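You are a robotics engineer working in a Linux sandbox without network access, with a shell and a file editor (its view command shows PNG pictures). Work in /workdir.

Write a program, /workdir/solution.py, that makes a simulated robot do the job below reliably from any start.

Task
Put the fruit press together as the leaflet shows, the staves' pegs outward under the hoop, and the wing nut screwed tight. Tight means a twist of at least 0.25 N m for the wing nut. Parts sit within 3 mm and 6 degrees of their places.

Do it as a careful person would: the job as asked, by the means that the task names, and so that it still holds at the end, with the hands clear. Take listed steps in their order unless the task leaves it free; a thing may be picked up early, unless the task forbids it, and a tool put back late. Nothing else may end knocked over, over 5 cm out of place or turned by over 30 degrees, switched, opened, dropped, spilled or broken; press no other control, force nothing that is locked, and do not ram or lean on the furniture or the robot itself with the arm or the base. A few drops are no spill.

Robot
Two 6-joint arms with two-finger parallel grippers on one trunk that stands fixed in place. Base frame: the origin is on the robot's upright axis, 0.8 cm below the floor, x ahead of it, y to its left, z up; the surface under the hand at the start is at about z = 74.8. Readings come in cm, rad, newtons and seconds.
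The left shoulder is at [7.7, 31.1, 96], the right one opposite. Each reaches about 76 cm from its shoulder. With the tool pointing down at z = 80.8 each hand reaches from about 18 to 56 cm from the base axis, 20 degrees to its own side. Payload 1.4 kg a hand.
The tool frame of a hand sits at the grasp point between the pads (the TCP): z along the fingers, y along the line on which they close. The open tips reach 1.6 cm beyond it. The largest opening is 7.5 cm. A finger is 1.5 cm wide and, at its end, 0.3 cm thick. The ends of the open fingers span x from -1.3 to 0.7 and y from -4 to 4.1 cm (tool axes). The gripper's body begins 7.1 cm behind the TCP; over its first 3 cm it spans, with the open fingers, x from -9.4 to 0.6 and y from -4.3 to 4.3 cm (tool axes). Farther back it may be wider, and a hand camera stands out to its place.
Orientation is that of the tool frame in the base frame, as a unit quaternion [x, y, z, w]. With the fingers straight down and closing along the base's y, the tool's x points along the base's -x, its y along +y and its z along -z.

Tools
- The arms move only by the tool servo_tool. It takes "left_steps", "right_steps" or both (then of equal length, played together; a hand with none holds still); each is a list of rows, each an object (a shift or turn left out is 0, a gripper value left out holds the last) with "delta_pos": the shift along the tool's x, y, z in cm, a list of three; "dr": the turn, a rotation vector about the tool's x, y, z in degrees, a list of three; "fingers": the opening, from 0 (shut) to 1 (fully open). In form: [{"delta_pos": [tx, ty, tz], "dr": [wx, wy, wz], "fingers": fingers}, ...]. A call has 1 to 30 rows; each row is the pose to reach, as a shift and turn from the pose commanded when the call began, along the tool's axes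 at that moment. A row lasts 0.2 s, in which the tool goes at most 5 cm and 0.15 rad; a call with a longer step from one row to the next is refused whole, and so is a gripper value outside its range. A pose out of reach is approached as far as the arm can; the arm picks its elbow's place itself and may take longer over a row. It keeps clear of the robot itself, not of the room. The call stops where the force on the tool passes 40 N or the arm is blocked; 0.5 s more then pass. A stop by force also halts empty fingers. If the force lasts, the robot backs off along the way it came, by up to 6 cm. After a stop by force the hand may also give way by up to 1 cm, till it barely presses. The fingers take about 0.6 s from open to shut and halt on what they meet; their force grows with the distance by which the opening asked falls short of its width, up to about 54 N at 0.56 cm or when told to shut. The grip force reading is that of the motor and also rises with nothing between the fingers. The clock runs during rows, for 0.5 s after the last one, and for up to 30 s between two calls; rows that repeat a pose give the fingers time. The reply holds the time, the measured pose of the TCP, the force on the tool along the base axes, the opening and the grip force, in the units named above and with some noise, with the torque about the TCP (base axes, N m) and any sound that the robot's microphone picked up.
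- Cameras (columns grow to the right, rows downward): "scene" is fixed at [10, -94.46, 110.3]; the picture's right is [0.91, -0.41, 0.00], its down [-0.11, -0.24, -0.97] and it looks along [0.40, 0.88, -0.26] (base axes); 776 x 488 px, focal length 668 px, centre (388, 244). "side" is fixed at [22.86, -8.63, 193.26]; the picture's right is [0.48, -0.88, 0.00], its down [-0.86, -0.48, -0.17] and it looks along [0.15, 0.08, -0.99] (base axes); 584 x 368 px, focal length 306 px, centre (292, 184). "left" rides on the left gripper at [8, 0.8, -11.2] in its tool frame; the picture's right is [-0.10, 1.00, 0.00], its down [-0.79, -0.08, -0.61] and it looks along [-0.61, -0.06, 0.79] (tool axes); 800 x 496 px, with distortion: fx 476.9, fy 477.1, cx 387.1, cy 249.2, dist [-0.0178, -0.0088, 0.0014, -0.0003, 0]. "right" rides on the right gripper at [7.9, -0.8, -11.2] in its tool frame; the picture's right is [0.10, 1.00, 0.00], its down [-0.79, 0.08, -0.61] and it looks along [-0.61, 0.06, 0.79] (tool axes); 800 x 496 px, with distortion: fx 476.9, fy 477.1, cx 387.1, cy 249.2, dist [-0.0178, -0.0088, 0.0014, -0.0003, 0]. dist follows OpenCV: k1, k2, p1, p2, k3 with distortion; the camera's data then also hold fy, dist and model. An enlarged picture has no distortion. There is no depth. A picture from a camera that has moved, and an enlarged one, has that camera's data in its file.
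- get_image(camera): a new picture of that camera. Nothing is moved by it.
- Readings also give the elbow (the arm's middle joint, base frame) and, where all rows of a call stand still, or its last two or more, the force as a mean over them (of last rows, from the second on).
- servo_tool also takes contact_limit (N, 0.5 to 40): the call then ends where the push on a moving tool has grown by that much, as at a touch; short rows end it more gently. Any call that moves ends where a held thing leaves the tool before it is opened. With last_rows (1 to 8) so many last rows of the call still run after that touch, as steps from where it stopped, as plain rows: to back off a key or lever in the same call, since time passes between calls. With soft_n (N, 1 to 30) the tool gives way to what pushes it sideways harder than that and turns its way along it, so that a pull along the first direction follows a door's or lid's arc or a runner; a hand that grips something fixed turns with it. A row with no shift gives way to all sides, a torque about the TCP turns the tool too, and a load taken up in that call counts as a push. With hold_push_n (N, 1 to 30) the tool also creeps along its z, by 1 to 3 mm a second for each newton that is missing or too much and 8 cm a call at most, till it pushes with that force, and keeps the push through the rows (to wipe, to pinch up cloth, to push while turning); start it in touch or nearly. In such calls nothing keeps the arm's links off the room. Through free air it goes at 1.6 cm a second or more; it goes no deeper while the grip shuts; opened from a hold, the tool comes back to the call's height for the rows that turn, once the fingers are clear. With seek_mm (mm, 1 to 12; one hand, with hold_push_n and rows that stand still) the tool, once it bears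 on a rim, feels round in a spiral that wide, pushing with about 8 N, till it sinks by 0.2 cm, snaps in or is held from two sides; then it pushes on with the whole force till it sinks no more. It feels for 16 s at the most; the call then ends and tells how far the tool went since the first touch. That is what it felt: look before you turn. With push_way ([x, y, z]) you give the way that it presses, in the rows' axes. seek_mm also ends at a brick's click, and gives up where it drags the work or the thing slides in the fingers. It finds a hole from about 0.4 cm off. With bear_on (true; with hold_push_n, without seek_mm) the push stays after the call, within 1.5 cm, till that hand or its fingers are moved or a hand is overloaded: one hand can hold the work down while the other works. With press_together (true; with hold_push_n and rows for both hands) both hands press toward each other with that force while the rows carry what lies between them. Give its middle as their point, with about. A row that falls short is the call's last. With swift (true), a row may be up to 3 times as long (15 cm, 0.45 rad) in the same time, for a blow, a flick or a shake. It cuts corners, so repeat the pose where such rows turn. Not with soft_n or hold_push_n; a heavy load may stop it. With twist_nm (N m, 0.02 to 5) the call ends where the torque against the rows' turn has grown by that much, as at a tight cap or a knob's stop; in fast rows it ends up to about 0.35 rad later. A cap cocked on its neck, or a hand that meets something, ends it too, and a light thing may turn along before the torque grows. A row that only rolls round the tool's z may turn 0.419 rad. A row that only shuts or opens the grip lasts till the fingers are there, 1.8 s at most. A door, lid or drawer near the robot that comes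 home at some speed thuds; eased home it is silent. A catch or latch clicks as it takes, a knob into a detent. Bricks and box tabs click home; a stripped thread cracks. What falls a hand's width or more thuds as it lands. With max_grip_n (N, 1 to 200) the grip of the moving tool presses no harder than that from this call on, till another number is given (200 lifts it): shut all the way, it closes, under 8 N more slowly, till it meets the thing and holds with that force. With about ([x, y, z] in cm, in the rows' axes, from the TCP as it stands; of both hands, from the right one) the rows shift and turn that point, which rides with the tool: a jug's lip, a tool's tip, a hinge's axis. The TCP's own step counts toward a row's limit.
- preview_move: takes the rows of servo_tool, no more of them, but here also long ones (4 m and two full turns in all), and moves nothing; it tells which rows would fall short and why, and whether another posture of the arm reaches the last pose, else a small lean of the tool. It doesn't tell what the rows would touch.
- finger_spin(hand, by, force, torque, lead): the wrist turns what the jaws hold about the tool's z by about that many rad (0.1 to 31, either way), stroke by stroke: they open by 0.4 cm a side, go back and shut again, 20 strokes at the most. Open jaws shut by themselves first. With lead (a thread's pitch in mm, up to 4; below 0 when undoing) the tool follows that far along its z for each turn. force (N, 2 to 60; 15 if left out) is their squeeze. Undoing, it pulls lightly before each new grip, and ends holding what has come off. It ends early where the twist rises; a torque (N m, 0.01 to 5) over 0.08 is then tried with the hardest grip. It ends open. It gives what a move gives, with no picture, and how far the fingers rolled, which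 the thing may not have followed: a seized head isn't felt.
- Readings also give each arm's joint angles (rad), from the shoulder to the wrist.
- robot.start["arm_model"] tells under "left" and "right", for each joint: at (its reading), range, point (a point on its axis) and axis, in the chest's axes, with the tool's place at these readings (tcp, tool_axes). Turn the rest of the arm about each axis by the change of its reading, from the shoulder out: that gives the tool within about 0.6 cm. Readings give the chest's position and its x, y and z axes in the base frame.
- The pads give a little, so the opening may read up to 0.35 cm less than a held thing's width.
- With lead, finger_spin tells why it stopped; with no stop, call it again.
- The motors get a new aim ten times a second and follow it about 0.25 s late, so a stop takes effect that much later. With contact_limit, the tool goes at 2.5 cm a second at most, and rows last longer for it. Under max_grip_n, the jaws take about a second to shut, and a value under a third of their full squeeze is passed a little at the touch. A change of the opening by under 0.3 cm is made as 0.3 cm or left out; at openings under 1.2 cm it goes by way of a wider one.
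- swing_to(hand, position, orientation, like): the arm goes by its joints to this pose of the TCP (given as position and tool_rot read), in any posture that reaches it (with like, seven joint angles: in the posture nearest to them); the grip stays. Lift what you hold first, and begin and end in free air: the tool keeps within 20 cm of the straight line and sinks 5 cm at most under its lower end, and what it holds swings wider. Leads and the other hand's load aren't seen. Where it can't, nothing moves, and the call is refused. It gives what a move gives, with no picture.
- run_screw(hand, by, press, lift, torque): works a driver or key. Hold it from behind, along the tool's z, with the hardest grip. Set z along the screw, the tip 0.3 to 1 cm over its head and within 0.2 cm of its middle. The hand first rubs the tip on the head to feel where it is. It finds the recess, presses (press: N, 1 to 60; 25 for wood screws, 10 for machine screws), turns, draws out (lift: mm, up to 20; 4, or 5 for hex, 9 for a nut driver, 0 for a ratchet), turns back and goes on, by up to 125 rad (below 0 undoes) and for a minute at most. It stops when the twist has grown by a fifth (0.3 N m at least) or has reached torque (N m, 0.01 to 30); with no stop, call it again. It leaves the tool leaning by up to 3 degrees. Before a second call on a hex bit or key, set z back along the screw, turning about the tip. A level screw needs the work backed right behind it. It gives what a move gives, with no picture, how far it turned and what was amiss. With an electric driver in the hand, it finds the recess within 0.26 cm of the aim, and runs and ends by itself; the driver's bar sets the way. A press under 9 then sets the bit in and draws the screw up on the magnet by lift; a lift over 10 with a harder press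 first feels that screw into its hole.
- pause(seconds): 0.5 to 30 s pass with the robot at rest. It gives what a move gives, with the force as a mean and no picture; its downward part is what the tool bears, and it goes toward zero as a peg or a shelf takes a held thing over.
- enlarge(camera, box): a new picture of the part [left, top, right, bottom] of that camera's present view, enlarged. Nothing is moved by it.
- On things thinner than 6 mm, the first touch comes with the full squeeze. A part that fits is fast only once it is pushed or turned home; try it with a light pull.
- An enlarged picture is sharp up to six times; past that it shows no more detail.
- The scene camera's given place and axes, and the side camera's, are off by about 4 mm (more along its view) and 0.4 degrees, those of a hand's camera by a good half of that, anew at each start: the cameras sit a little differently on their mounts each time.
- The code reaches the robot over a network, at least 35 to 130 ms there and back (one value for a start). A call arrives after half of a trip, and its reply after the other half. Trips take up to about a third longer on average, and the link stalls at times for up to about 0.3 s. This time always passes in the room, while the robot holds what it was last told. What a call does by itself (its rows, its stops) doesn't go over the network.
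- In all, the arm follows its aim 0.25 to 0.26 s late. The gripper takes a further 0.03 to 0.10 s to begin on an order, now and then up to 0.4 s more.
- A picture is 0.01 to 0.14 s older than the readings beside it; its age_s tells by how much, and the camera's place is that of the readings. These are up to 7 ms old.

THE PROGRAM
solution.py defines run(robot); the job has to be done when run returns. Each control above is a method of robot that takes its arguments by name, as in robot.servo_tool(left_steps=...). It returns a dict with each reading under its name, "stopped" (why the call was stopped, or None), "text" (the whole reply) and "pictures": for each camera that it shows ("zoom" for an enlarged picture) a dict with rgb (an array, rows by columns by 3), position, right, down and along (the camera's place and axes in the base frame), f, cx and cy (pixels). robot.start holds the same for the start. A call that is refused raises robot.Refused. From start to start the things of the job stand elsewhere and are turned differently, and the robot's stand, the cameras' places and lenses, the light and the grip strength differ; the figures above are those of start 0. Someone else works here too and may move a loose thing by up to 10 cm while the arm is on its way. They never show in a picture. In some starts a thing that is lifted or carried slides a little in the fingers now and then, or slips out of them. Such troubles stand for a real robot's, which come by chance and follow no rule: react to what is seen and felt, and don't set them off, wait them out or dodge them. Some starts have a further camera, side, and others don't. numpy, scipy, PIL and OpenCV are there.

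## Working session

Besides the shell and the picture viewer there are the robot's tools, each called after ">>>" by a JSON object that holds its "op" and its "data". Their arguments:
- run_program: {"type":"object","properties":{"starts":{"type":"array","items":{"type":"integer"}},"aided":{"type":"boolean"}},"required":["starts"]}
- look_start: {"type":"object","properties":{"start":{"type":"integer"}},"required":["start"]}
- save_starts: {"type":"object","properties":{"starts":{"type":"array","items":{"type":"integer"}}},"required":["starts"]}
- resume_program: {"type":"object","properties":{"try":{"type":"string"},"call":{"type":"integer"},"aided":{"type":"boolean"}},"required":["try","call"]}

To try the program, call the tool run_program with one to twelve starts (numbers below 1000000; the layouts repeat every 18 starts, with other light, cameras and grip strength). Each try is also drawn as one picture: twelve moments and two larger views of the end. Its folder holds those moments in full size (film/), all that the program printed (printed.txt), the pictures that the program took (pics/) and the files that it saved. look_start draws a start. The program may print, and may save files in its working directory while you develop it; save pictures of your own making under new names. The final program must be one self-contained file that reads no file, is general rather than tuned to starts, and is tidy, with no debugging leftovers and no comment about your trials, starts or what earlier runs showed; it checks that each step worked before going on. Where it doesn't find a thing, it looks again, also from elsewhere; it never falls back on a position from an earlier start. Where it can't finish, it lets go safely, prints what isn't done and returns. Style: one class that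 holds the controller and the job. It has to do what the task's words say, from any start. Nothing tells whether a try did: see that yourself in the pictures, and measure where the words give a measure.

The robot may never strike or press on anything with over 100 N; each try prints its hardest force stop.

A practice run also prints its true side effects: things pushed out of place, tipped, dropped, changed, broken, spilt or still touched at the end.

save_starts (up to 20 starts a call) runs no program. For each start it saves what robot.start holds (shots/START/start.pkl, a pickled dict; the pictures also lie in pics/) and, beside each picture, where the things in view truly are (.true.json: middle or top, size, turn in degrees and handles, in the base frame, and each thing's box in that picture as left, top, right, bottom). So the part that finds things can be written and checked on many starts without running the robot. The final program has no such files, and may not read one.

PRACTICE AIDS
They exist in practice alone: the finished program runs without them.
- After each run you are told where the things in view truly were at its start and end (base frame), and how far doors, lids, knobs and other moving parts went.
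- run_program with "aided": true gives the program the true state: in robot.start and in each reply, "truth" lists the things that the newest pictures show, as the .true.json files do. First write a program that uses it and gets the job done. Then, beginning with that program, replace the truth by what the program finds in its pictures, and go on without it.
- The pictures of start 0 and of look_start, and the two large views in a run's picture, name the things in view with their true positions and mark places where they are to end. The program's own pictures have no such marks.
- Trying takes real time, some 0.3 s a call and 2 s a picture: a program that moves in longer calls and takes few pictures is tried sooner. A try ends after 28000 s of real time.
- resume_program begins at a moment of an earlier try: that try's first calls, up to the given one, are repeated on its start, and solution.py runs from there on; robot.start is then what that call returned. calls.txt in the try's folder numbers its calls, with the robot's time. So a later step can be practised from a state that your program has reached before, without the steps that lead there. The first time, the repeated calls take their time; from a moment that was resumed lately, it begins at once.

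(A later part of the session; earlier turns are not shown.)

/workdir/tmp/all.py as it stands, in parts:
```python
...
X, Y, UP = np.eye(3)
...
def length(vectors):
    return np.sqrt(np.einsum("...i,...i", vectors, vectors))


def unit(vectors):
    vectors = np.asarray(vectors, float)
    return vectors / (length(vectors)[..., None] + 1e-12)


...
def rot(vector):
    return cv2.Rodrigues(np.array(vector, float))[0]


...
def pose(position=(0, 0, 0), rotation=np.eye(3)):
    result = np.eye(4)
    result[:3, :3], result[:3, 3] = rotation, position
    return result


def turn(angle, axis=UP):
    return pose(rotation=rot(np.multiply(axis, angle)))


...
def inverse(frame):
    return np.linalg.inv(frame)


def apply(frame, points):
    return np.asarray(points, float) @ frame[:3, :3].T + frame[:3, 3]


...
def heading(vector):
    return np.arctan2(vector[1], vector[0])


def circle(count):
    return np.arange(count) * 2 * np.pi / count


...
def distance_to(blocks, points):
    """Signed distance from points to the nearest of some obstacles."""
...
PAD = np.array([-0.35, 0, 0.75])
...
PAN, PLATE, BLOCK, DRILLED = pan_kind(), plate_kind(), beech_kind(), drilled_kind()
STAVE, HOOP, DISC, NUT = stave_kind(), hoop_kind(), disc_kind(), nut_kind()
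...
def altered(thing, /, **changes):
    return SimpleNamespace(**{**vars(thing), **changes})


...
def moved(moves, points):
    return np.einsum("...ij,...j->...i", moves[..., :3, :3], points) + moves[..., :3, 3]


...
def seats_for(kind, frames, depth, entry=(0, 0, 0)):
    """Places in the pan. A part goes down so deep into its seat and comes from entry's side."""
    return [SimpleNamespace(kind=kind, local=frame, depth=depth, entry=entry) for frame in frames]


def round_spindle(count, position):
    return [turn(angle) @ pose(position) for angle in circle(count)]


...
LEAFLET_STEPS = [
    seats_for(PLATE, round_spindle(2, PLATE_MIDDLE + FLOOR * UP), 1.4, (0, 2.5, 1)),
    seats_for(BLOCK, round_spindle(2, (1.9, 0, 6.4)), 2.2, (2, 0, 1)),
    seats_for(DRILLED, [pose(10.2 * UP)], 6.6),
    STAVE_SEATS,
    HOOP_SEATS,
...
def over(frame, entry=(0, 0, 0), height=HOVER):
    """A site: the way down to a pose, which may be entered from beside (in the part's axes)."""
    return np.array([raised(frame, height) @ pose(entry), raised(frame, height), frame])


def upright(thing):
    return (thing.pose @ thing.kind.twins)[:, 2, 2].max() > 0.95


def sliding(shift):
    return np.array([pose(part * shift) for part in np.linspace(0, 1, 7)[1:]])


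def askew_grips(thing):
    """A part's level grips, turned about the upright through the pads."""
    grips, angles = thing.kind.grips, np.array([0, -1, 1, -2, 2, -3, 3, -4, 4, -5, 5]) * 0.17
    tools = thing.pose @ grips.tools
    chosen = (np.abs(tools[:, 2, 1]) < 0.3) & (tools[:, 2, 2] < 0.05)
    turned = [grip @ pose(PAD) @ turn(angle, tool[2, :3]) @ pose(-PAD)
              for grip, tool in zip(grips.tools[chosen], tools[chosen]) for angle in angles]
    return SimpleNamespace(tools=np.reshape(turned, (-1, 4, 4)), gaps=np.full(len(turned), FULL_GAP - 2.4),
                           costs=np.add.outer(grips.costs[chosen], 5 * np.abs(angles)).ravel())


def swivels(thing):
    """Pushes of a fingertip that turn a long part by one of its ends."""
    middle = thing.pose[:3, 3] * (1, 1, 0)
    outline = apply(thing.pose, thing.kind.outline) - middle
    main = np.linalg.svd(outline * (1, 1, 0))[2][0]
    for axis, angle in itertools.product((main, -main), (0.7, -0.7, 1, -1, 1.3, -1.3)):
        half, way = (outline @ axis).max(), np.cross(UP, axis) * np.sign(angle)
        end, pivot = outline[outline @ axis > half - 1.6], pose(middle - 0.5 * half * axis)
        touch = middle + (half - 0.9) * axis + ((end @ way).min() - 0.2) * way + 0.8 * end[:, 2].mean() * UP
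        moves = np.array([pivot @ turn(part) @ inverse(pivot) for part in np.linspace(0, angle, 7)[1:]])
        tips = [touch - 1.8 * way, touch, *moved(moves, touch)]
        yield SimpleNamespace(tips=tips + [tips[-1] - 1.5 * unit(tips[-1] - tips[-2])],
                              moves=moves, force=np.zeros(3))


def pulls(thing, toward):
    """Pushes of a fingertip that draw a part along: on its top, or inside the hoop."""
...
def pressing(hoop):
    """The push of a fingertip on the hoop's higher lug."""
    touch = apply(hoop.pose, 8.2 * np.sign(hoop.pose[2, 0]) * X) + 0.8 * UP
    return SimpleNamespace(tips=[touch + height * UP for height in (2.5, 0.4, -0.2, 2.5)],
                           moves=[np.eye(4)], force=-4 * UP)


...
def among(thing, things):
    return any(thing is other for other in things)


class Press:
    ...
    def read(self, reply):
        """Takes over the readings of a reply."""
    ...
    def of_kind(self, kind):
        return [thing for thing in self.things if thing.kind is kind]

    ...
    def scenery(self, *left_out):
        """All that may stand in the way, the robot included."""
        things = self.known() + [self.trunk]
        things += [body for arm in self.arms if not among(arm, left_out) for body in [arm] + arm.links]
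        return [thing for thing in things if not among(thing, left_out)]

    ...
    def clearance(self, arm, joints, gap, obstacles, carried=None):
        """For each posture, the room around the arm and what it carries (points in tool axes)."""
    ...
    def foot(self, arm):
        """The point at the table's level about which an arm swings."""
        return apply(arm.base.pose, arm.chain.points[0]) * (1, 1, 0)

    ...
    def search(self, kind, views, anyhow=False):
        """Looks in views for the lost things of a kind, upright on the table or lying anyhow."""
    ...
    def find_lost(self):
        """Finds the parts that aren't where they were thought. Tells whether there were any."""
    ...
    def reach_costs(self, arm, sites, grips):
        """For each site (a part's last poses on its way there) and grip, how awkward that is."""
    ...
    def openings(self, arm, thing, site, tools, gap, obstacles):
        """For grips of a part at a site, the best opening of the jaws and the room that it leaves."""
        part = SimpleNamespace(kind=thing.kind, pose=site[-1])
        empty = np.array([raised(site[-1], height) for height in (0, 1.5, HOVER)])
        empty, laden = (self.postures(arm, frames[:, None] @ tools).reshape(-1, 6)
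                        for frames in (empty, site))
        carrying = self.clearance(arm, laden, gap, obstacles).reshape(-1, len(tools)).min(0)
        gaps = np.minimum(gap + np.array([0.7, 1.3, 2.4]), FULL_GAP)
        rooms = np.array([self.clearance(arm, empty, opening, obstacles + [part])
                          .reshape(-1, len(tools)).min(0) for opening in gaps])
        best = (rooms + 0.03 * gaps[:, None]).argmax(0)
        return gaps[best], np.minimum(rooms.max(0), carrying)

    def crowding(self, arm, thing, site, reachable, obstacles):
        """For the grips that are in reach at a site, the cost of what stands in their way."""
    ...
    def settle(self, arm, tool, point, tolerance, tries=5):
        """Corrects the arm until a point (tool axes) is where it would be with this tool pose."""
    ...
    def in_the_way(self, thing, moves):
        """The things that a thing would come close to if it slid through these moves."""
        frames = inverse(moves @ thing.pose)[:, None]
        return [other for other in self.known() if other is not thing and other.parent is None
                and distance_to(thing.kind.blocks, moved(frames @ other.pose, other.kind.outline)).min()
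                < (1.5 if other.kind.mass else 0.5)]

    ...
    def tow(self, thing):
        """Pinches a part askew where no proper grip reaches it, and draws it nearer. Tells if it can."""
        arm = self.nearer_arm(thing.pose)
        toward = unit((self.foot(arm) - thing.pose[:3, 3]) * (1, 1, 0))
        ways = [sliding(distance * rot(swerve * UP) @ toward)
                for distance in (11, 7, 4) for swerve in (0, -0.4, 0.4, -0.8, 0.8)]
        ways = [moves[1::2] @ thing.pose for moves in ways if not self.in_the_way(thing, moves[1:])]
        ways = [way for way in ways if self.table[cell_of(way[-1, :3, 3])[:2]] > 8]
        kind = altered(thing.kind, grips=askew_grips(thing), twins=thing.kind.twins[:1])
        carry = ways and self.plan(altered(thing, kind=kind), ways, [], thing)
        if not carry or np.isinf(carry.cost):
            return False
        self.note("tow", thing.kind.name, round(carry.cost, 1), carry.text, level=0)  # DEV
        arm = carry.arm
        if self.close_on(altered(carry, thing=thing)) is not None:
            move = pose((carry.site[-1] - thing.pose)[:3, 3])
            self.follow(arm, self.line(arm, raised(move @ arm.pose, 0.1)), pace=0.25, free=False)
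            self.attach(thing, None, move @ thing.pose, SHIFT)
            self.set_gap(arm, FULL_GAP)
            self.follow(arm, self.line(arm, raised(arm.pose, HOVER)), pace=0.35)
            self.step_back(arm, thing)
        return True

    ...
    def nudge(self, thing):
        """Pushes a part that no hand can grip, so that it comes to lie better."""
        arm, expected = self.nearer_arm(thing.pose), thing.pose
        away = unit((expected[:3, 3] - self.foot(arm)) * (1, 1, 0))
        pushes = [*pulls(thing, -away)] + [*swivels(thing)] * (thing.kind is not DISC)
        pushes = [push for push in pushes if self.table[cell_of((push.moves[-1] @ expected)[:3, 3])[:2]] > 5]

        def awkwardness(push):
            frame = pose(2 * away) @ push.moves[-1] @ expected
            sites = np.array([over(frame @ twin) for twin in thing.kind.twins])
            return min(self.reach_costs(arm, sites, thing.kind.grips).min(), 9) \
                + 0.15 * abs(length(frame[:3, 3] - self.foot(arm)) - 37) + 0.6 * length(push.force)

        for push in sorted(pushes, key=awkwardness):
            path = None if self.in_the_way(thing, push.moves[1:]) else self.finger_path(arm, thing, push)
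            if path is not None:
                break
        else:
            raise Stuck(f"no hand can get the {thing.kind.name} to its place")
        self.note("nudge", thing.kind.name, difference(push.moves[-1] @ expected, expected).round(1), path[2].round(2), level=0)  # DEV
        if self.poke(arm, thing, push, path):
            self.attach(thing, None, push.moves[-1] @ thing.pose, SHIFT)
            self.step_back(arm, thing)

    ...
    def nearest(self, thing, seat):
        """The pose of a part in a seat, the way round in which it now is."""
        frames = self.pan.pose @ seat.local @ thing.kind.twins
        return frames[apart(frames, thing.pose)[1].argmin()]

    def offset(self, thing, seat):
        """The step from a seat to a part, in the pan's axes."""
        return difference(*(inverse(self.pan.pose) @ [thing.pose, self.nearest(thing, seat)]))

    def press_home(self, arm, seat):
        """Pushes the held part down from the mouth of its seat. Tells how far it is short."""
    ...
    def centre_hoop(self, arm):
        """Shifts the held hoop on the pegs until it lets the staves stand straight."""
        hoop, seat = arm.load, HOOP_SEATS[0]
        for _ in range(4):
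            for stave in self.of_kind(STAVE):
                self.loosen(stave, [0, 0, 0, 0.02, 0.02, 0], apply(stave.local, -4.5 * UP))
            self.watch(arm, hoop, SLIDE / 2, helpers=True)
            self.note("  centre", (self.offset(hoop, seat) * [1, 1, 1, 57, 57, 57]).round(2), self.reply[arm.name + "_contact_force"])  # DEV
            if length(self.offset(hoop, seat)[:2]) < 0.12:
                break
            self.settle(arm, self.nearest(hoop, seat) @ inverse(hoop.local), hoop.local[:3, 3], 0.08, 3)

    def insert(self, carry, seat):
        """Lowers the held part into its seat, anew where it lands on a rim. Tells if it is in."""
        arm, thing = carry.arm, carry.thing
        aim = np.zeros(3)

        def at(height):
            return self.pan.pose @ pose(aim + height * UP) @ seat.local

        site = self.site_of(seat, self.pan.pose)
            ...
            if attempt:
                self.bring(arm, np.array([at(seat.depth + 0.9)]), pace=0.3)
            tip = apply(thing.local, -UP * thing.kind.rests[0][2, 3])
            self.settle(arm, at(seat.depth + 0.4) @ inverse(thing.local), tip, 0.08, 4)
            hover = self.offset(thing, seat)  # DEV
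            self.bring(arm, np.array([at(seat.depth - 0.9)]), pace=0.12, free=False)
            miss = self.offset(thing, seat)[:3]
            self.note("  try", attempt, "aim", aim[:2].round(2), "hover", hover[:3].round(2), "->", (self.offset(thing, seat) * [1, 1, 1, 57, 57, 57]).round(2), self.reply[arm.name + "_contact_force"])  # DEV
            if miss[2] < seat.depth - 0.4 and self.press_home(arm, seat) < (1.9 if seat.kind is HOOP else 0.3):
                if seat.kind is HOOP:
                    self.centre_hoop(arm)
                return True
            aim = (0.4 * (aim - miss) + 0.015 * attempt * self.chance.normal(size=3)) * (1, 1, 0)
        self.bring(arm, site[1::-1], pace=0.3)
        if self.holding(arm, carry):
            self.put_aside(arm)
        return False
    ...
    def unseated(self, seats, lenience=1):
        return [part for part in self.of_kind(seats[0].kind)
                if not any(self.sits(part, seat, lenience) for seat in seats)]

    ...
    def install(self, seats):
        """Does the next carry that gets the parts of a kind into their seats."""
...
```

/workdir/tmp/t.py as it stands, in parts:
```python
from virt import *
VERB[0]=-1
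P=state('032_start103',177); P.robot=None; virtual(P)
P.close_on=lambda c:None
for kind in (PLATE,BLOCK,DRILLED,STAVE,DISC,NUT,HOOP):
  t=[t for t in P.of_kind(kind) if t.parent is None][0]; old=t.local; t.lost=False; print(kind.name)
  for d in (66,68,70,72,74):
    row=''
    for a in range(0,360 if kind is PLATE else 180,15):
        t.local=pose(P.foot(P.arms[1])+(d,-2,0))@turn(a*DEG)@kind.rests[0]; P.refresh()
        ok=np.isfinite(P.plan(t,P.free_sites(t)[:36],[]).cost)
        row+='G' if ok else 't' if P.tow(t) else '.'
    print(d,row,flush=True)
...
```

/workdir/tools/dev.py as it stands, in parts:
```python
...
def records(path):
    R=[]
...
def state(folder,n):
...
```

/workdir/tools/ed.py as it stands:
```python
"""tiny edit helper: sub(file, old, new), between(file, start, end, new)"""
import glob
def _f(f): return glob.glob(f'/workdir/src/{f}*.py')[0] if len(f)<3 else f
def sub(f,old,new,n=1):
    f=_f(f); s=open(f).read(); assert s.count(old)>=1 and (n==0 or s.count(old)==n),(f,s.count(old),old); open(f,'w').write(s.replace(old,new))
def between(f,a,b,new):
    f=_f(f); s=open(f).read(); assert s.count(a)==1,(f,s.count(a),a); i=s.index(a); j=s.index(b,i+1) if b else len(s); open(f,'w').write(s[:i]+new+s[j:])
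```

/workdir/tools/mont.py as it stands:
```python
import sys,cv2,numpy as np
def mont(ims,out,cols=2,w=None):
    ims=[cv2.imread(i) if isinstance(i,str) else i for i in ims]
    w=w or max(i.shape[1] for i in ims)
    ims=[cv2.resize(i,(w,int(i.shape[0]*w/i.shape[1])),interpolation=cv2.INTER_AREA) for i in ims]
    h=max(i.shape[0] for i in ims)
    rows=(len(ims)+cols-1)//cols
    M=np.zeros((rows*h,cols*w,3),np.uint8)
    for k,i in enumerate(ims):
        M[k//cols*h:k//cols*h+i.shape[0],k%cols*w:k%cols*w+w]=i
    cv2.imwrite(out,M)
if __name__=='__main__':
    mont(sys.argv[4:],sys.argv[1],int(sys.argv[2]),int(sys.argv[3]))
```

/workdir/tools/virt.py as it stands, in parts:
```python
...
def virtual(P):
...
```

```bash
cd /workdir && cat > tmp/e.py <<'E'
from ed import *
between('e',"def askew_grips(thing):","def swivels(thing):",'''def end_grips(thing, toward):
    """Ways to pinch a part's top at the end that points toward the arm, unless that is a wedge."""
    frame = inverse(thing.pose) @ turn(heading(-toward))
    points = apply(inverse(frame), thing.kind.shape.points)
    ahead, aside, height = points[points[:, 2] > points[:, 2].max() - 1].T
    tools, gaps, costs = [], [], []
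    for depth, slant, roll in itertools.product((1.5, 2.2, 3), np.arange(0.3, 1.3, 0.04), (0, -0.4, 0.4)):
        wide, narrow = (aside[ahead < ahead.min() + depth - less] for less in (0, 0.7))
        pad = ahead.min() + depth - 0.7, wide.min() + np.ptp(wide) / 2, height.max() - 0.35
        tools.append(frame @ pose(pad) @ turn(np.pi - slant, Y) @ turn(roll) @ pose(-PAD))
        gaps.append(np.ptp(wide))
        costs.append(6 * abs(roll) + 3 - depth if gaps[-1] < min(np.ptp(narrow) + 0.85, 6) else np.inf)
    return SimpleNamespace(tools=np.array(tools), gaps=np.array(gaps), costs=np.array(costs))


''')
sub('j',"grips=askew_grips(thing)","grips=end_grips(thing, toward)")
sub('j',"Pinches a part askew where no proper grip reaches it, and draws it nearer. Tells if it can.","Pinches the near end of a part that no proper grip reaches, and draws it nearer.")
E
./py tmp/e.py; sed -i 's/(66,68,70,72,74)/(68,70,71.5,73,75)/' tmp/t.py; time ./py tmp/t.py | paste -sd' ' | sed 's/ \([a-z][a-z ]*[a-z]\) 68/\n\1 68/g'
```

```text
half
plate 68 GGttGGGGtttGGGttttGttttG 70 ttttttGttttttttttttttttt 71.5 tttttttttttttttttttttttt 73 ....ttttt............... 75 ........................
beech block 68 GGGGGGGGGtGG 70 GG.tGGGGGt.G 71.5 G..tGGGGtt.G 73 ...ttGGGtt.. 75 .....ttt....
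drilled block 68 GGG......tGG 70 GGt......ttG 71.5 Gtt......ttt 73 ttt......ttt 75 tt........tt
stave 68 GGGGGGGGGGGG 70 GGGGGGGGGGGG 71.5 GGGtGGGGGtGG 73 GGGtGGGGGtGG 75 GGtt.GGG.ttG
disc 68 GGGGGGGGGGGG 70 ............ 71.5 ............ 73 ............ 75 ............
wing nut 68 GGGtt..ttGGG 70 ttttt..ttttt 71.5 ttttt..ttttt 73 ttt......ttt 75 tt........tt
hoop 68 GGG.......GG 70 GGG.......GG 71.5 GGG.......GG 73 GG........GG 75 GG.........G
real	1m22.520s
user	1m21.666s
sys	0m0.385s
```

```bash
cd /workdir && cat > exp/r3.py <<'E'
def resumed(P):
    for _ in range(6):
        P.find_lost()
        if P.unseated(LEAFLET_STEPS[0]): P.install(LEAFLET_STEPS[0])
E
./res 032_start103 177 exp/r3.py; for s in 99 101; do ./lg 032_start$s 130 | grep -A9 -m1 "  centre" | grep -v refit; done; ./lg 032_start104 130 | awk -F'[][|]' '$2>=400 && $2<=620' | grep -v "in hand"
```

```text
2543 lines
[903|569|274]   centre [ 0.23  0.1   0.27  0.05 -1.05  0.03] [0.4, -1.3, 5.0]
[908|575|277]   centre [ 0.24  0.08  0.27  0.09 -0.89  0.  ] [-0.2, 0.8, 2.8]
[913|581|280]   centre [ 0.21  0.07  0.24  0.05 -0.74 -0.18] [0.8, 0.5, 2.6]
[918|587|283]   centre [ 0.2   0.06  0.22  0.03 -0.75 -0.18] [0.3, 0.3, 1.5]
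[927|596|286]   LEFT hoop [ 0.37 -0.    0.05 -0.11  0.37 -1.11]
[942|605|290]   centre [ 0.36  0.02  0.05 -0.12  0.47 -0.69] [0.5, -0.4, 2.9]
[947|611|293]   centre [ 0.11  0.03  0.08 -0.07  0.04 -0.27] [-2.1, -0.4, -0.1]
[952|617|296] mended hoop [ 0.37 -0.    0.05] [ 0.18 -0.03  0.05 -0.08  0.27 -0.92]
[956|610|283]   centre [ 0.41  0.05  0.24 -0.11 -1.18  0.36] [0.0, -1.7, 5.4]
[962|616|286]   centre [ 0.22 -0.06  0.19 -0.01 -0.69 -0.06] [-2.4, 3.0, 0.9]
[966|622|289]   centre [ 0.16 -0.02  0.15  0.01 -0.36 -0.06] [0.7, 0.6, 2.2]
[971|628|292]   centre [ 0.14 -0.06  0.16  0.03 -0.45  0.03] [-1.3, 1.0, 0.5]
[980|637|295]   LEFT hoop [ 0.31 -0.02  0.06  0.13  0.34 -0.59]
[991|645|299]   centre [ 0.3  -0.07  0.05  0.12  0.47 -1.19] [-1.2, -1.0, 3.0]
[996|651|302]   centre [ 0.1   0.04  0.05 -0.01  0.12 -0.26] [8.1, 3.3, 0.5]
[1001|657|305] mended hoop [ 0.31 -0.02  0.06] [ 0.09  0.03  0.04 -0.07  0.12 -0.11]
[1001|657|305] CHECKPOINT before disc 657
[1001|657|305] plan disc 8.5 [('r', [66.0, -45.0], 40, 5.4), ('r', [39.0, -8.0], 40, 5.4)]
[414|214|177]   try 0 aim [0. 0.] hover [ 0.03 -0.06  1.85] -> [-0.06  0.03  0.52  0.19  0.11 -0.15] [1.1, -0.1, 2.6]
[416|215|177]   down 0 [0.08 0.14 0.37 0.07 0.18 0.2 ] [-1.6, -1.8, 7.7]
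[418|216|177]   down 3 [-0.07  0.03  0.3   0.06  0.17  0.08] [-3.6, -0.6, 13.2]
[420|217|177]   down 6 [-0.    0.02  0.3  -0.39  0.1   0.09] [-2.7, -1.6, 15.0]
[432|226|180]   try 1 aim [ 0.03 -0.01] hover [-0.16  0.13  1.6 ] -> [-0.08  0.28  1.38  0.2   0.14  0.07] [0.6, -0.4, 9.5]
[444|235|183]   try 2 aim [ 0.02 -0.12] hover [-0.   -0.01  1.74] -> [ 0.   -0.1   0.59  0.04  0.02  0.08] [0.8, 0.7, 1.8]
[446|236|183]   down 0 [ 0.13 -0.01  0.45 -0.06  0.03  0.07] [-1.2, -0.1, 7.6]
[448|237|183]   down 3 [ 0.01 -0.11  0.37 -0.18  0.02 -0.04] [-3.5, -0.9, 13.7]
[449|238|183]   down 6 [ 0.08 -0.03  0.33 -0.19  0.04  0.08] [-1.4, 1.2, 16.5]
[461|247|186]   try 3 aim [ 0.03 -0.02] hover [-0.04 -0.07  1.81] -> [0.09 0.09 0.49 0.46 0.27 0.2 ] [-0.8, 0.1, 4.6]
[463|248|186]   down 0 [-0.15 -0.22  0.4  -0.3   0.63 -0.21] [-3.3, -0.5, 11.8]
[465|249|186]   down 3 [ 0.04 -0.04  0.38 -0.34  0.16 -0.23] [-1.5, 0.7, 13.4]
[467|250|186]   down 6 [-0.08 -0.14  0.35 -0.33  0.25 -0.36] [-2.7, 1.1, 14.8]
[479|259|189]   try 4 aim [-0.05 -0.03] hover [ 0.2  -0.08  2.  ] -> [-0.17 -0.07  0.5  -0.01  0.11 -0.12] [-0.3, 0.7, 1.0]
[481|260|189]   down 0 [ 0.02 -0.01  0.39 -0.23  0.04  0.  ] [-3.1, -3.4, 8.3]
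[483|261|189]   down 3 [-0.11 -0.07  0.39 -0.24  0.05  0.  ] [-3.2, -1.5, 12.6]
[485|262|189]   down 6 [-0.01  0.05  0.35 -0.11  0.16  0.1 ] [-2.6, -1.9, 15.9]
[492|268|192]   try 5 aim [ 0.11 -0.08] hover [ 0.1  -0.02  1.76] -> [ 0.07 -0.1   0.51  0.11  0.11 -0.1 ] [0.6, 0.2, 2.5]
[494|269|192]   down 0 [ 0.12 -0.1   0.47 -0.13  0.18  0.13] [-1.4, 0.3, 12.0]
[496|270|192]   down 3 [ 0.01 -0.17  0.44 -0.14 -0.17 -0.5 ] [-0.8, 2.9, 14.2]
[498|271|192]   down 6 [ 0.13 -0.04  0.41 -0.14  0.02 -0.07] [-0.6, 0.4, 16.2]
[505|277|195]   try 6 aim [ 0.   -0.09] hover [ 0.01 -0.13  1.82] -> [ 0.06 -0.12  0.49 -0.05 -0.02  0.01] [0.5, -0.5, 1.9]
[506|278|195]   down 0 [ 0.09 -0.14  0.44 -0.4  -0.16 -0.3 ] [0.3, 1.8, 10.7]
[508|279|195]   down 3 [ 0.04 -0.12  0.39 -0.16 -0.07 -0.32] [-1.9, 0.1, 11.2]
[510|280|195]   down 6 [ 0.1  -0.04  0.36 -0.17 -0.16 -0.18] [-0.5, -0.5, 15.6]
[521|288|198]   try 7 aim [ 0.01 -0.05] hover [ 0.03 -0.02  1.78] -> [-0.03 -0.06  0.45 -0.07 -0.11 -0.17] [-1.8, 0.2, 3.0]
[522|289|198]   down 0 [ 0.09 -0.    0.38 -0.07 -0.05  0.17] [-2.4, -1.5, 7.5]
[524|290|198]   down 3 [-0.12 -0.14  0.35 -0.27  0.13 -0.21] [-2.3, -0.8, 11.3]
[526|291|198]   down 6 [-0.08 -0.08  0.32 -0.27  0.15 -0.1 ] [-3.1, -3.0, 12.8]
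[535|298|201]   try 8 aim [-0.03  0.04] hover [-0.03  0.02  1.79] -> [-0.06  0.12  1.39  0.09  0.06  0.08] [0.3, 0.5, 9.8]
[542|304|204]   try 9 aim [ 0.11 -0.09] hover [ 0.12 -0.04  1.89] -> [ 0.03  0.02  0.54 -0.   -0.   -0.03] [-0.7, 0.8, 2.1]
[544|305|204]   down 0 [ 0.03  0.04  0.37 -0.12 -0.08  0.1 ] [-2.2, -1.3, 9.1]
[546|306|204]   down 3 [ 0.01  0.05  0.34 -0.    0.02  0.08] [-2.6, -1.3, 11.3]
[548|307|204]   down 6 [ 0.    0.06  0.31 -0.    0.02  0.08] [-3.7, -1.5, 12.6]
[551|308|204] PUT ASIDE half plate
[563|315|205] plan half plate 11.3 [('r', [41.0, -29.0], 20, 1.4), ('r', [32.0, 0.0], 20, 1.4)]
[588|333|211]   try 0 aim [0. 0.] hover [-0.01 -0.06  1.82] -> [ 0.05  0.04  0.57 -0.1  -0.22  0.07] [0.8, 1.0, 1.7]
[590|334|211]   down 0 [-0.02  0.    0.17 -0.21 -0.22 -0.05] [-3.6, -2.4, 5.7]
[595|340|214]   LEFT half plate [-0.09 -0.03 -0.02 -0.37 -0.31  0.62]
[595|340|214] CHECKPOINT before beech block 340
[595|340|214] plan beech block 11.0 [('r', [56.0, -38.0], 10, 2.2), ('r', [37.0, -32.0], 10, 2.2), ('r', [37.0, -32.0], 0, 2.2), (
[619|354|218] plan beech block 6.8 [('r', [37.0, -33.0], 1, 2.2), ('r', [34.0, 3.0], 0, 2.2)]
```

>>> {"op": "resume_program", "data": {"try": "032_start103", "call": 177}}

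```text
start 103: the program ran to its end; ended at 588 s after 98 calls; force stops 0; side effects: none; picture: runs/033_start103/film.png
truly, at the start (base frame, cm): press pan middle [49.5, 9.2, 80.8], turned -87.0 degrees; oak stave middle [28.6, 31.7, 78.3], turned 177.0 degrees; oak stave middle [46.4, 31.4, 78.3], turned -55.0 degrees; oak stave middle [39.3, 22.6, 78.3], turned -85.0 degrees; oak stave middle [34.4, 9.6, 78.3], turned 28.0 degrees; oak stave middle [56.4, 25.2, 78.3], turned -92.0 degrees; oak stave middle [49.9, 22.9, 78.3], turned -53.0 degrees; oak stave middle [45.3, 48.5, 78.3], turned 75.0 degrees; oak stave middle [27.4, 37.3, 78.3], turned -70.0 degrees; steel hoop middle [64.5, 42.9, 74.1], turned 52.0 degrees; half plate middle [34.0, -1.2, 75.1], turned 77.0 degrees; beech block middle [67.1, -9.1, 75.3], turned -147.0 degrees; half plate middle [70.0, -31.3, 75.1], turned -42.0 degrees; beech block middle [37.7, -13.7, 75.3], turned 58.0 degrees; drilled block middle [39.0, -29.4, 75.1], turned -79.0 degrees; iron disc middle [46.5, -17.9, 73.9], turned 5.0 degrees
truly, at the end (base frame, cm): press pan middle [36.1, 3.8, 80.8], turned -75.0 degrees; oak stave middle [28.6, 31.7, 78.3], turned 177.0 degrees; oak stave middle [46.4, 31.4, 78.3], turned -55.0 degrees; oak stave middle [39.3, 22.6, 78.3], turned -85.0 degrees; oak stave middle [31.3, 21.4, 78.3], turned 0.0 degrees; oak stave middle [56.4, 25.2, 78.3], turned -92.0 degrees; oak stave middle [49.9, 22.9, 78.3], turned -53.0 degrees; oak stave middle [45.3, 48.5, 78.3], turned 75.0 degrees; oak stave middle [27.4, 37.3, 78.3], turned -70.0 degrees; steel hoop middle [64.5, 42.9, 74.1], turned 52.0 degrees; half plate middle [39.9, 4.9, 78.1], turned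 -74.0 degrees; beech block middle [67.1, -9.1, 75.3], turned -147.0 degrees; half plate middle [82.4, -35.0, 75.1], turned -16.0 degrees; beech block middle [37.7, -13.7, 75.3], turned 58.0 degrees; drilled block middle [39.0, -29.4, 75.1], turned -79.0 degrees; iron disc middle [46.5, -17.9, 73.9], turned 5.0 degrees
resumed [array([ 0.  , -0.01,  0.  ]), array([ 0.01,  0.  , -0.01])]
[349|177|0] LOOK FOR half plate [ 70. -32.   0.] 1
[358|185|9]   found [ 77.3 -33.6   0.9] [0.   0.01 1.  ] [0.86 1.26]
[358|185|9] nudge half plate [-0.7 -1.5  0.  -0.  -0.   0.7] [ 0.1   1.35  1.05 -0.25  1.68 -1.55]
[390|194|10] LOOK FOR half plate [ 77. -35.   0.] 0
[399|202|19]   found [ 77.9 -34.5   0.9] [0.   0.01 1.  ] [0.87 1.49]
[399|202|19] nudge half plate [-0.3 -1.6  0.  -0.  -0.   0.7] [ 0.15  1.49  0.84 -0.22  2.01 -1.38]
[429|210|20] LOOK FOR half plate [ 78. -36.   0.] 0
[439|218|29]   found [ 78.7 -35.2   0.9] [0. 0. 1.] [0.86 1.21]
[439|218|29] nudge half plate [ 0.  -1.7  0.   0.   0.   0.7] [-0.02  1.31  1.14 -0.28  1.85  1.71]
[469|226|30] LOOK FOR half plate [ 79. -37.   0.] 0
[479|234|39]   found [ 79.5 -35.7   0.9] [0.   0.01 1.  ] [0.85 1.43]
[479|234|39] nudge half plate [ 0.3 -1.6  0.  -0.  -0.   0.7] [-0.04  1.33  1.1  -0.26  1.84  1.7 ]
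[511|243|40] LOOK FOR half plate [ 80. -37.   0.] 0
[521|251|49]   found [ 80.8 -36.2   0.8] [ 0. -0.  1.] [0.86 1.5 ]
[521|251|49] nudge half plate [ 0.4  1.6  0.  -0.   0.  -0.7] [-0.21  1.46  0.81 -0.12  1.45  1.44]
[549|259|50] LOOK FOR half plate [ 81. -35.   0.] 0
[559|267|59]   found [ 81.4 -34.2   0.9] [0.   0.01 1.  ] [0.83 1.41]
[559|267|59] nudge half plate [-0.3 -1.6  0.  -0.  -0.   0.7] [-0.01  1.48  0.78 -0.09  1.34 -1.77]
[587|275|60] END real 516 cpu 37
```

```bash
cd /workdir && cat > tmp/t2.py <<'E'
from virt import *
P=state('033_start103',185); P.robot=None; P.search(PLATE,P.extra,True); a=P.arms[1]
t=[t for t in P.of_kind(PLATE) if t.parent is None][0]; print(t.pose[:3,3],P.space, length(t.pose[:3,3]-P.foot(a)))
toward=unit((P.foot(a)-t.pose[:3,3])*(1,1,0)); g=end_grips(t,toward)
c=P.reach_costs(a,over(t.pose)[None],g)[0]; ok=np.isfinite(c); print(c[ok],g.gaps[ok])
k=altered(t,kind=altered(t.kind,grips=g))
print(P.crowding(a,k,over(t.pose),ok,P.scenery(t,*P.arms))[ok])
print([[o.kind.name for o in P.in_the_way(t,sliding(d*toward)[1:])] for d in (11,7,4)])
E
./py tmp/t2.py; ./lg 032_start104 150 | awk -F'[][|]' '$2>=365 && $2<=414'; python3 tools/mont.py tmp/a.jpg 3 640 runs/032_start104/dbg/{181,182,183}.jpg
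```

```text
[ 77.274 -33.586   0.83 ] [[-48.823 -55.2    -0.4  ]
 [ 95.177  71.4   199.   ]] 71.5853303399978
[4.703 6.912 6.863] [3.065 3.065 3.065]
[inf inf inf]
[[], [], []]
[366|178|164]   try 0 aim [0. 0.] hover [-0.15  0.04  1.32] -> [ 0.02  0.06  0.32 -0.23  0.11  0.21] [3.4, 1.8, 0.2]
[368|179|164]   down 0 [-0.12 -0.   -0.06 -0.15 -0.13 -0.12] [0.1, 0.5, 2.6]
[372|185|167]   LEFT half plate [-0.02  0.08 -0.03 -0.43 -0.3   0.2 ]
[372|185|167] plan half plate 12.3 [('r', [34.0, -19.0], 0, 1.4), ('r', [41.0, -29.0], 0, 1.4), ('r', [41.0, -29.0], 20, 1.4), ('r', [32.0, 0.0], 20, 
[384|192|169]   in hand [-0.16 -0.02  0.01 -0.07 -0.34 -0.23]
[386|194|170]   in hand [-0.16 -0.02  0.01 -0.07 -0.33 -0.27]
[395|200|171] plan half plate 9.0 [('r', [40.0, -29.0], 20, 1.4), ('r', [32.0, 0.0], 20, 1.4)]
[403|206|173]   in hand [ 0.03 -0.03  0.    0.28  0.07  0.28]
[407|208|174]   in hand [ 0.03 -0.03 -0.02  0.26  0.01  0.31]
[414|214|177]   try 0 aim [0. 0.] hover [ 0.03 -0.06  1.85] -> [-0.06  0.03  0.52  0.19  0.11 -0.15] [1.1, -0.1, 2.6]
```

View /workdir/tmp/a.jpg

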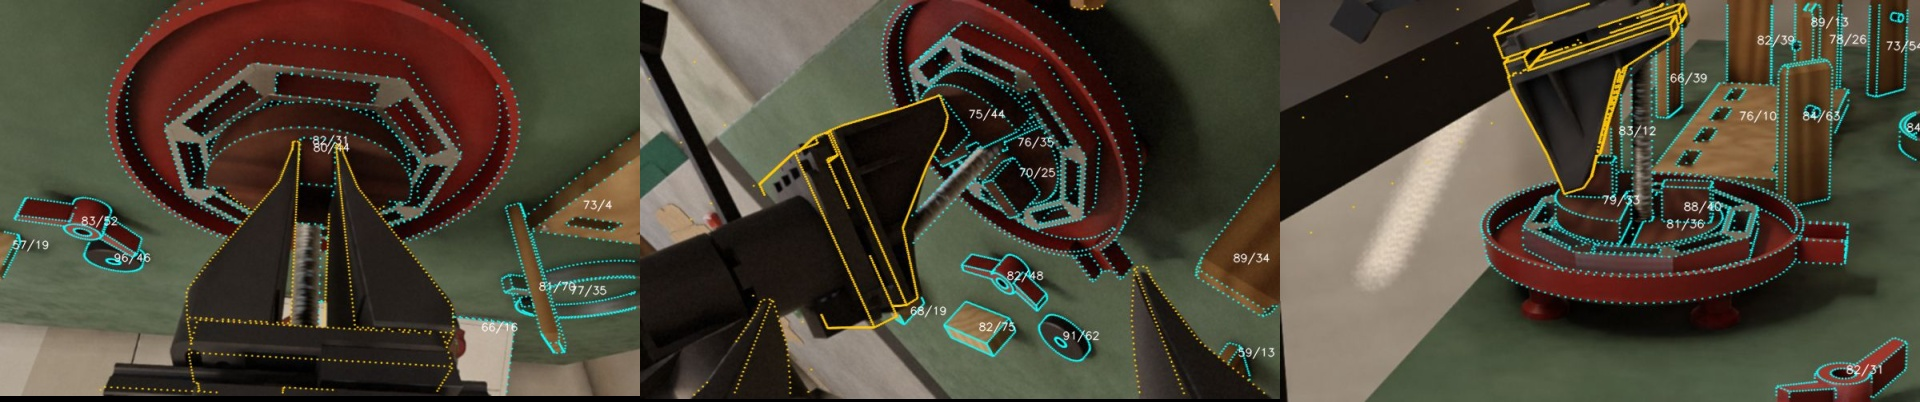

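```bash
cd /workdir && cat > tmp/t2.py <<'E'
from virt import *
P=state('032_start104',340); P.robot=None; a=P.arms[1]; R=records('runs/032_start104')
for n in (214,217,238,271,307,334):
    P.read(R[n][2]); T=inverse(a.pose)@P.pan.pose
    print(n,apply(T,15*UP).round(2),apply(T,10*UP).round(2),P.clearance(a,a.joints[None],a.gap,[P.pan]),R[n][2]['right_contact_force'],R[n][2]['right_moment'],a.gap)
print(a.pose)
E
./py tmp/t2.py; sed -n '/^def gripper_shape/,/^def make_chain/p;/^def finger_balls/,/^FINGER_BALLS/p' src/e_arm.py
```

```text
214 [-6.77  0.04 -6.2 ] [-5.07  0.04 -1.5 ] [0.033] [1.1, -0.1, 2.6] [-0.12, 0.04, 0.03] 1.3
217 [-6.93 -0.02 -6.35] [-5.19 -0.03 -1.66] [0.07] [-2.7, -1.6, 15.0] [0.27, -0.82, -0.01] 1.3
238 [-6.84 -0.18 -6.37] [-5.15 -0.19 -1.67] [-0.102] [-1.4, 1.2, 16.5] [-0.14, -0.45, -0.16] 1.3
271 [-6.9  -0.25 -6.33] [-5.18 -0.24 -1.64] [-0.151] [-0.6, 0.4, 16.2] [-0.08, -0.22, -0.16] 1.3
307 [-6.9  -0.02 -6.39] [-5.18 -0.02 -1.7 ] [0.064] [-3.7, -1.5, 12.6] [0.24, -0.74, 0.0] 1.3
334 [-7.02  0.12 -6.32] [-5.21  0.09 -1.66] [0.004] [-3.6, -2.4, 5.7] [0.18, -0.45, 0.01] 1.3
[[-0.914 -0.199  0.353 30.434]
 [-0.183  0.98   0.078  0.01 ]
 [-0.362  0.007 -0.932  6.578]
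 [ 0.     0.     0.     1.   ]]
def gripper_shape(gap, side):
    inner = gap / 2 + 0.06
    solids = [loft([[(back, k * inner, z), (FINGER_FRONT, k * inner, z),
                     (FINGER_FRONT, k * (inner + thick), z), (back, k * (inner + thick), z)]
                    for z, back, thick in FINGER], BLACK) for k in (-1, 1)]
    solids += [box((-9.4, 0.1), both(4.3), (-9, -7.6), BLACK),
               box((-0.6, FINGER_FRONT), (-side * (inner + 2), side * (3.39 - inner)),
                   (-7.1, -6.35), BLACK)]
    return make_shape(solids, 0.12)


def finger_balls():
def finger_balls():
    """Balls (x, y, z, radius) that fill a finger whose pad is at y = 0."""
    """Balls (x, y, z, radius) that fill a finger whose pad is at y = 0."""
    balls = []
    balls = []
    for z in (1.5, 1.1, 0.6, 0, -0.7, -1.5, -2.4, -3.5, -4.7, -6):
    for z in (1.5, 1.1, 0.6, 0, -0.7, -1.5, -2.4, -3.5, -4.7, -6):
        back, thick = (np.interp(z, FINGER[:, 0], FINGER[:, k]) for k in (1, 2))
        back, thick = (np.interp(z, FINGER[:, 0], FINGER[:, k]) for k in (1, 2))
        radius = thick / 2 + 0.03
        radius = thick / 2 + 0.03
        count = int((FINGER_FRONT - back) / (thick + 0.5)) + 2
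        count = int((FINGER_FRONT - back) / (thick + 0.5)) + 2
        balls += [(x, radius, z, radius)
        balls += [(x, radius, z, radius)
                  for x in np.linspace(back + 0.7 * radius, FINGER_FRONT - 0.7 * radius, count)]
                  for x in np.linspace(back + 0.7 * radius, FINGER_FRONT - 0.7 * radius, count)]
    return np.array(balls)
    return np.array(balls)




FINGER_BALLS = finger_balls()
FINGER_BALLS = finger_balls()
PALM_BALLS = [(x, y, -8.2, 1.7) for x in (-8.2, -4.4, -0.6) for y in (-3.2, -1.1, 1.1, 3.2)]


def arm_balls(chain, joints, gap, carried):
    """Middles and radii of balls that fill an arm, in the chest's axes, for a list of postures."""
    finger = FINGER_BALLS + (0, gap / 2, 0, 0)
    hand = np.vstack([finger, finger * (1, -1, 1, 1), PALM_BALLS])
    if carried is not None:
        hand = np.vstack([hand, np.pad(carried, ((0, 0), (0, 1)))])
    groups = [(5, apply(chain.tool, hand[:, :3]), hand[:, 3])]
    for link, start, end, radius in chain.rods[1:]:
        count = int(length(end - start) / radius) + 2
        groups.append((link, np.linspace(start, end, count), np.full(count, radius)))
    moves = link_moves(chain, joints).swapaxes(-1, -2)
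    middles = [points @ moves[:, link, :3, :3] + moves[:, link, 3:, :3] for link, points, _ in groups]
    return np.concatenate(middles, 1), np.concatenate([radii for _, _, radii in groups])


def along(path, stations):
    """Points of a path at fractional indices."""
    return np.stack([np.interp(stations, np.arange(len(path)), track) for track in path.T], -1)


def straight(frames):
    """Poses on straight lines through frames, without the first."""
    poses = []
    for start, end in zip(frames, frames[1:]):
        step = difference(end, start)
        count = int(length(step[:3]) / 1.5 + length(step[3:]) / 0.15) + 1
        poses += [nudged(start, step * (k + 1) / count) for k in range(count)]
    return np.array(poses)


def row_counts(tools):
    """How many rows the tool needs from each pose to the next."""
    distance, angle = apart(tools[..., 1:, :, :], tools[..., :-1, :, :])
    return np.maximum(distance / 4.5, angle / 0.14)


def paced(chain, commands, pace, rest):
    """Rows along commands that speed up to pace, slow down and then rest."""
    gone = np.r_[0, np.cumsum(row_counts(forward(chain, commands)) + 1e-9)]
    speeds = [1]
    while pace * sum(speeds) < gone[-1] or len(speeds) < 2:
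        ramp = np.arange(1, len(speeds) + 2)
        speeds = np.minimum(np.minimum(ramp / 1.5, (ramp[::-1] - 0.5) / 3), 1)
    times = np.r_[np.cumsum(speeds) / sum(speeds), np.ones(rest)] * gone[-1]
    return along(commands, np.interp(times, gone, np.arange(len(gone))))


# ---------------------------------------------------------------- the job

TABLE_HEIGHT = 74.3
FRICTION = np.array([0.009, 0.023, 0.015, 0.020, 0.009, 0.014])
STIFFNESS = np.array([80, 80, 80, 10, 10, 10])
PLAY = np.array([1, 1.5, 2, 3, 3, 3]) * 1e-3
FOUND = 0.5
HOVER = 4.5
FIRST_SPACE = np.array([(-99, -60, 10), (45, 60, 199)])
CARRY_COST = 4
SHIFT = np.array([0.3, 0.3, 0.03, 0.005, 0.005, 0.05])
SLIDE = np.array([0.2, 0.02, 0.2, 0.003, 0.05, 0.003])
DROP = np.array([0.15, 0.15, 0.2, 0.03, 0.03, 0.03])


def seats_for(kind, frames, depth, entry=(0, 0, 0)):
    """Places in the pan. A part goes down so deep into its seat and comes from entry's side."""
    return [SimpleNamespace(kind=kind, local=frame, depth=depth, entry=entry) for frame in frames]


def round_spindle(count, position):
    return [turn(angle) @ pose(position) for angle in circle(count)]


STAVE_SEATS = seats_for(STAVE, round_spindle(8, (0, -5.84, 8)), 1.4, (0, -2.5, 1))
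HOOP_SEATS = seats_for(HOOP, [pose(10.88 * UP)], 2.9)
LEAFLET_STEPS = [
    seats_for(PLATE, round_spindle(2, PLATE_MIDDLE + FLOOR * UP), 1.4, (0, 2.5, 1)),
    seats_for(BLOCK, round_spindle(2, (1.9, 0, 6.4)), 2.2, (2, 0, 1)),
    seats_for(DRILLED, [pose(10.2 * UP)], 6.6),
    STAVE_SEATS,
    HOOP_SEATS,
    seats_for(DISC, round_spindle(12, 12.6 * UP), 3.0)]
NUT_SEATS = seats_for(NUT, round_spindle(12, 15.75 * UP), 0.75)
NUT_HOME, FIRST_STROKE, NUT_TWIST = 14.7, 0.8, 0.6


def over(frame, entry=(0, 0, 0), height=HOVER):
    """A site: the way down to a pose, which may be entered from beside (in the part's axes)."""
    return np.array([raised(frame, height) @ pose(entry), raised(frame, height), frame])


def upright(thing):
    return (thing.pose @ thing.kind.twins)[:, 2, 2].max() > 0.95


def sliding(shift):
    return np.array([pose(part * shift) for part in np.linspace(0, 1, 7)[1:]])


def end_grips(thing, toward):
    """Ways to pinch a part's top at the end that points toward the arm, unless that is a wedge."""
    frame = inverse(thing.pose) @ turn(heading(-toward))
    points = apply(inverse(frame), thing.kind.shape.points)
    ahead, aside, height = points[points[:, 2] > points[:, 2].max() - 1].T
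    tools, gaps, costs = [], [], []
    for depth, slant, roll in itertools.product((1.5, 2.2, 3), np.arange(0.3, 1.3, 0.04), (0, -0.4, 0.4)):
        wide, narrow = (aside[ahead < ahead.min() + depth - less] for less in (0, 0.7))
        pad = ahead.min() + depth - 0.7, wide.min() + np.ptp(wide) / 2, height.max() - 0.35
        tools.append(frame @ pose(pad) @ turn(np.pi - slant, Y) @ turn(roll) @ pose(-PAD))
        gaps.append(np.ptp(wide))
        costs.append(6 * abs(roll) + 3 - depth if gaps[-1] < min(np.ptp(narrow) + 0.85, 6) else np.inf)
    return SimpleNamespace(tools=np.array(tools), gaps=np.array(gaps), costs=np.array(costs))


def swivels(thing):
    """Pushes of a fingertip that turn a long part by one of its ends."""
    middle = thing.pose[:3, 3] * (1, 1, 0)
    outline = apply(thing.pose, thing.kind.outline) - middle
    main = np.linalg.svd(outline * (1, 1, 0))[2][0]
    for axis, angle in itertools.product((main, -main), (0.7, -0.7, 1, -1, 1.3, -1.3)):
        half, way = (outline @ axis).max(), np.cross(UP, axis) * np.sign(angle)
        end, pivot = outline[outline @ axis > half - 1.6], pose(middle - 0.5 * half * axis)
        touch = middle + (half - 0.9) * axis + ((end @ way).min() - 0.2) * way + 0.8 * end[:, 2].mean() * UP
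        moves = np.array([pivot @ turn(part) @ inverse(pivot) for part in np.linspace(0, angle, 7)[1:]])
        tips = [touch - 1.8 * way, touch, *moved(moves, touch)]
        yield SimpleNamespace(tips=tips + [tips[-1] - 1.5 * unit(tips[-1] - tips[-2])],
                              moves=moves, force=np.zeros(3))


def pulls(thing, toward):
    """Pushes of a fingertip that draw a part along: on its top, or inside the hoop."""
    for distance, swerve in itertools.product((9, 6, 3), circle(16)):
        way, touch, press = rot(swerve * UP) @ toward, thing.pose[:3, 3].copy(), 6
        touch[2] = np.percentile(apply(thing.pose, thing.kind.outline)[:, 2], 85)
        if thing.kind is HOOP:
            touch, press = touch + 5.2 * way - UP, 0
        tips = [touch + 1.5 * UP, touch, *moved(sliding(distance * way), touch)]
        yield SimpleNamespace(tips=tips + [tips[-1] + 1.5 * UP], moves=sliding(distance * way),
                              force=0.4 * press * way - press * UP)


def pressing(hoop):
    """The push of a fingertip on the hoop's higher lug."""
    touch = apply(hoop.pose, 8.2 * np.sign(hoop.pose[2, 0]) * X) + 0.8 * UP
    return SimpleNamespace(tips=[touch + height * UP for height in (2.5, 0.4, -0.2, 2.5)],
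                           moves=[np.eye(4)], force=-4 * UP)


def cheapest_chain(costs, starts, goals):
    """The cheapest carries, as (site, grip) for each taking and putting, with their total cost.

    costs is by site and grip; the first sites are the starts and the next ones the goals.
    """
    totals, layers, best = np.where(np.arange(len(costs)) < starts, 0, np.inf), [], (np.inf, [])
    for _ in range(4):
        taking = totals[:, None] + costs
        putting = taking.min(0) + costs + CARRY_COST
        layers.append((taking.argmin(0), putting.argmin(1)))
        totals = putting.min(1)
        site, steps = starts + totals[starts:starts + goals].argmin(), []
        if totals[site] < best[0]:
            best = totals[site], steps
            for sources, grips in reversed(layers):
                steps[:0] = [(sources[grips[site]], grips[site]), (site, grips[site])]
                site = steps[0][0]
    return best


class Stuck(Exception):
    """The job can't go on."""


def among(thing, things):
    return any(thing is other for other in things)
```

```bash
cd /workdir && cat > tmp/e.py <<'E'
from ed import *
sub('e',"for y in (-3.2, -1.1, 1.1, 3.2)]\n","for y in (-3.2, -1.1, 1.1, 3.2)]\nPALM_BALLS += [(x, 0, -7.2, 1) for x in np.linspace(-8.5, -0.3, 7)]\n")
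sub('i',"self.clearance(arm, laden, gap, obstacles)","self.clearance(arm, laden, gap - 0.2, obstacles)")
sub('j',"self.press_home(arm, seat) < (1.9 if seat.kind is HOOP else 0.3):","self.press_home(arm, seat) < seat.drop:")
between('e',"def seats_for(","def round_spindle",'''def seats_for(kind, frames, depth, entry=(0, 0, 0), drop=0.55):
    """Places in the pan. A part comes from entry's side, goes down by depth and may end by a drop."""
    return [SimpleNamespace(kind=kind, local=frame, depth=depth, entry=entry, drop=drop)
            for frame in frames]


''')
sub('e',"[pose(10.88 * UP)], 2.9)","[pose(10.88 * UP)], 2.9, drop=1.9)")
sub('e',"round_spindle(12, 15.75 * UP), 0.75)","round_spindle(12, 15.75 * UP), 0.75, drop=0.3)")
between('j',"            if length(self.offset(hoop, seat)[:2]) < 0.12:","    def insert(","""            shift = (self.nearest(hoop, seat) - hoop.pose)[:3, 3] * (1, 1, 0)
            if length(shift) < 0.11:
                break
            self.settle(arm, pose(1.3 * shift) @ arm.pose, PAD, 0.08, 3)

""")
sub('e',"np.ptp(narrow) + 0.85, 6)","np.ptp(narrow) + 1, 6)")
sub('e',"height.max() - 0.35","height.max() - 0.25")
sub('e',"np.arange(0.3, 1.3, 0.04), (0, -0.4, 0.4))","np.arange(0.3, 1.3, 0.02), (0, -0.4, 0.4))")
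between('e',"def pulls(thing, toward):","def pressing(",'''def pulls(thing, toward):
    """Pushes of a fingertip that draw a part along: inside the hoop, or on a top too low to tip."""
    outline, heights = apply(thing.pose, thing.kind.outline), np.arange(0, 11, 0.1)
    for distance, swerve, aside in itertools.product((9, 6, 3), circle(16), (0, -2.6, 2.6)):
        way, touch, press = rot(swerve * UP) @ toward, apply(thing.pose, aside * X) * (1, 1, 0), 6
        plumb = apply(inverse(thing.pose), touch + np.outer(heights, UP))
        depths = -distance_to(thing.kind.blocks, plumb)
        touch[2] = heights[depths > 0].max(initial=0)
        if thing.kind is HOOP and not aside:
            touch, press = touch + 5.2 * way + 0.55 * UP, 0
        elif depths.max() < 0.35 or ((outline - touch) @ way).max() < 1.2 * touch[2]:
            continue
        tips = [touch + 1.5 * UP, touch, *moved(sliding(distance * way), touch)]
        yield SimpleNamespace(tips=tips + [tips[-1] + 1.5 * UP], moves=sliding(distance * way),
                              force=0.4 * press * way - press * UP)


''')
sub('j',"+ 0.6 * length(push.force)","+ 0.05 * length(push.force)")
sub('j',"[*swivels(thing)] * (thing.kind is not DISC)","[*swivels(thing)] * (not among(thing.kind, (DISC, PLATE)) or not upright(thing))")
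E
./py tmp/e.py; cat > tmp/t2.py <<'E'
from virt import *
P=state('033_start103',185); P.robot=None; P.search(PLATE,P.extra,True); virtual(P)
t=[t for t in P.of_kind(PLATE) if t.parent is None][0]
P.close_on=lambda c:None; P.poke=lambda *a:False
print(P.tow(t)); t0=time.time(); P.nudge(t); print(time.time()-t0)
E
./py tmp/t2.py; cat > exp/r3.py <<'E'
def resumed(P):
    P.search(PLATE,P.extra,True); t=[t for t in P.of_kind(PLATE) if t.parent is None][0]
    P.nudge(t); P.find_lost()
E
./res 032_start103 177 exp/r3.py
```

```text
tow half plate 17.3 [('r', [77.0, -34.0], 61, 3.064500331240353), ('r', [74.0, -36.0], 61, 3.064500331240353)]
True
nudge half plate [-9.   0.4  0.  -0.   0.  -0. ] [-0.05  1.42  0.61  0.35  1.34 -1.84]
0.476320743560791
2550 lines
```

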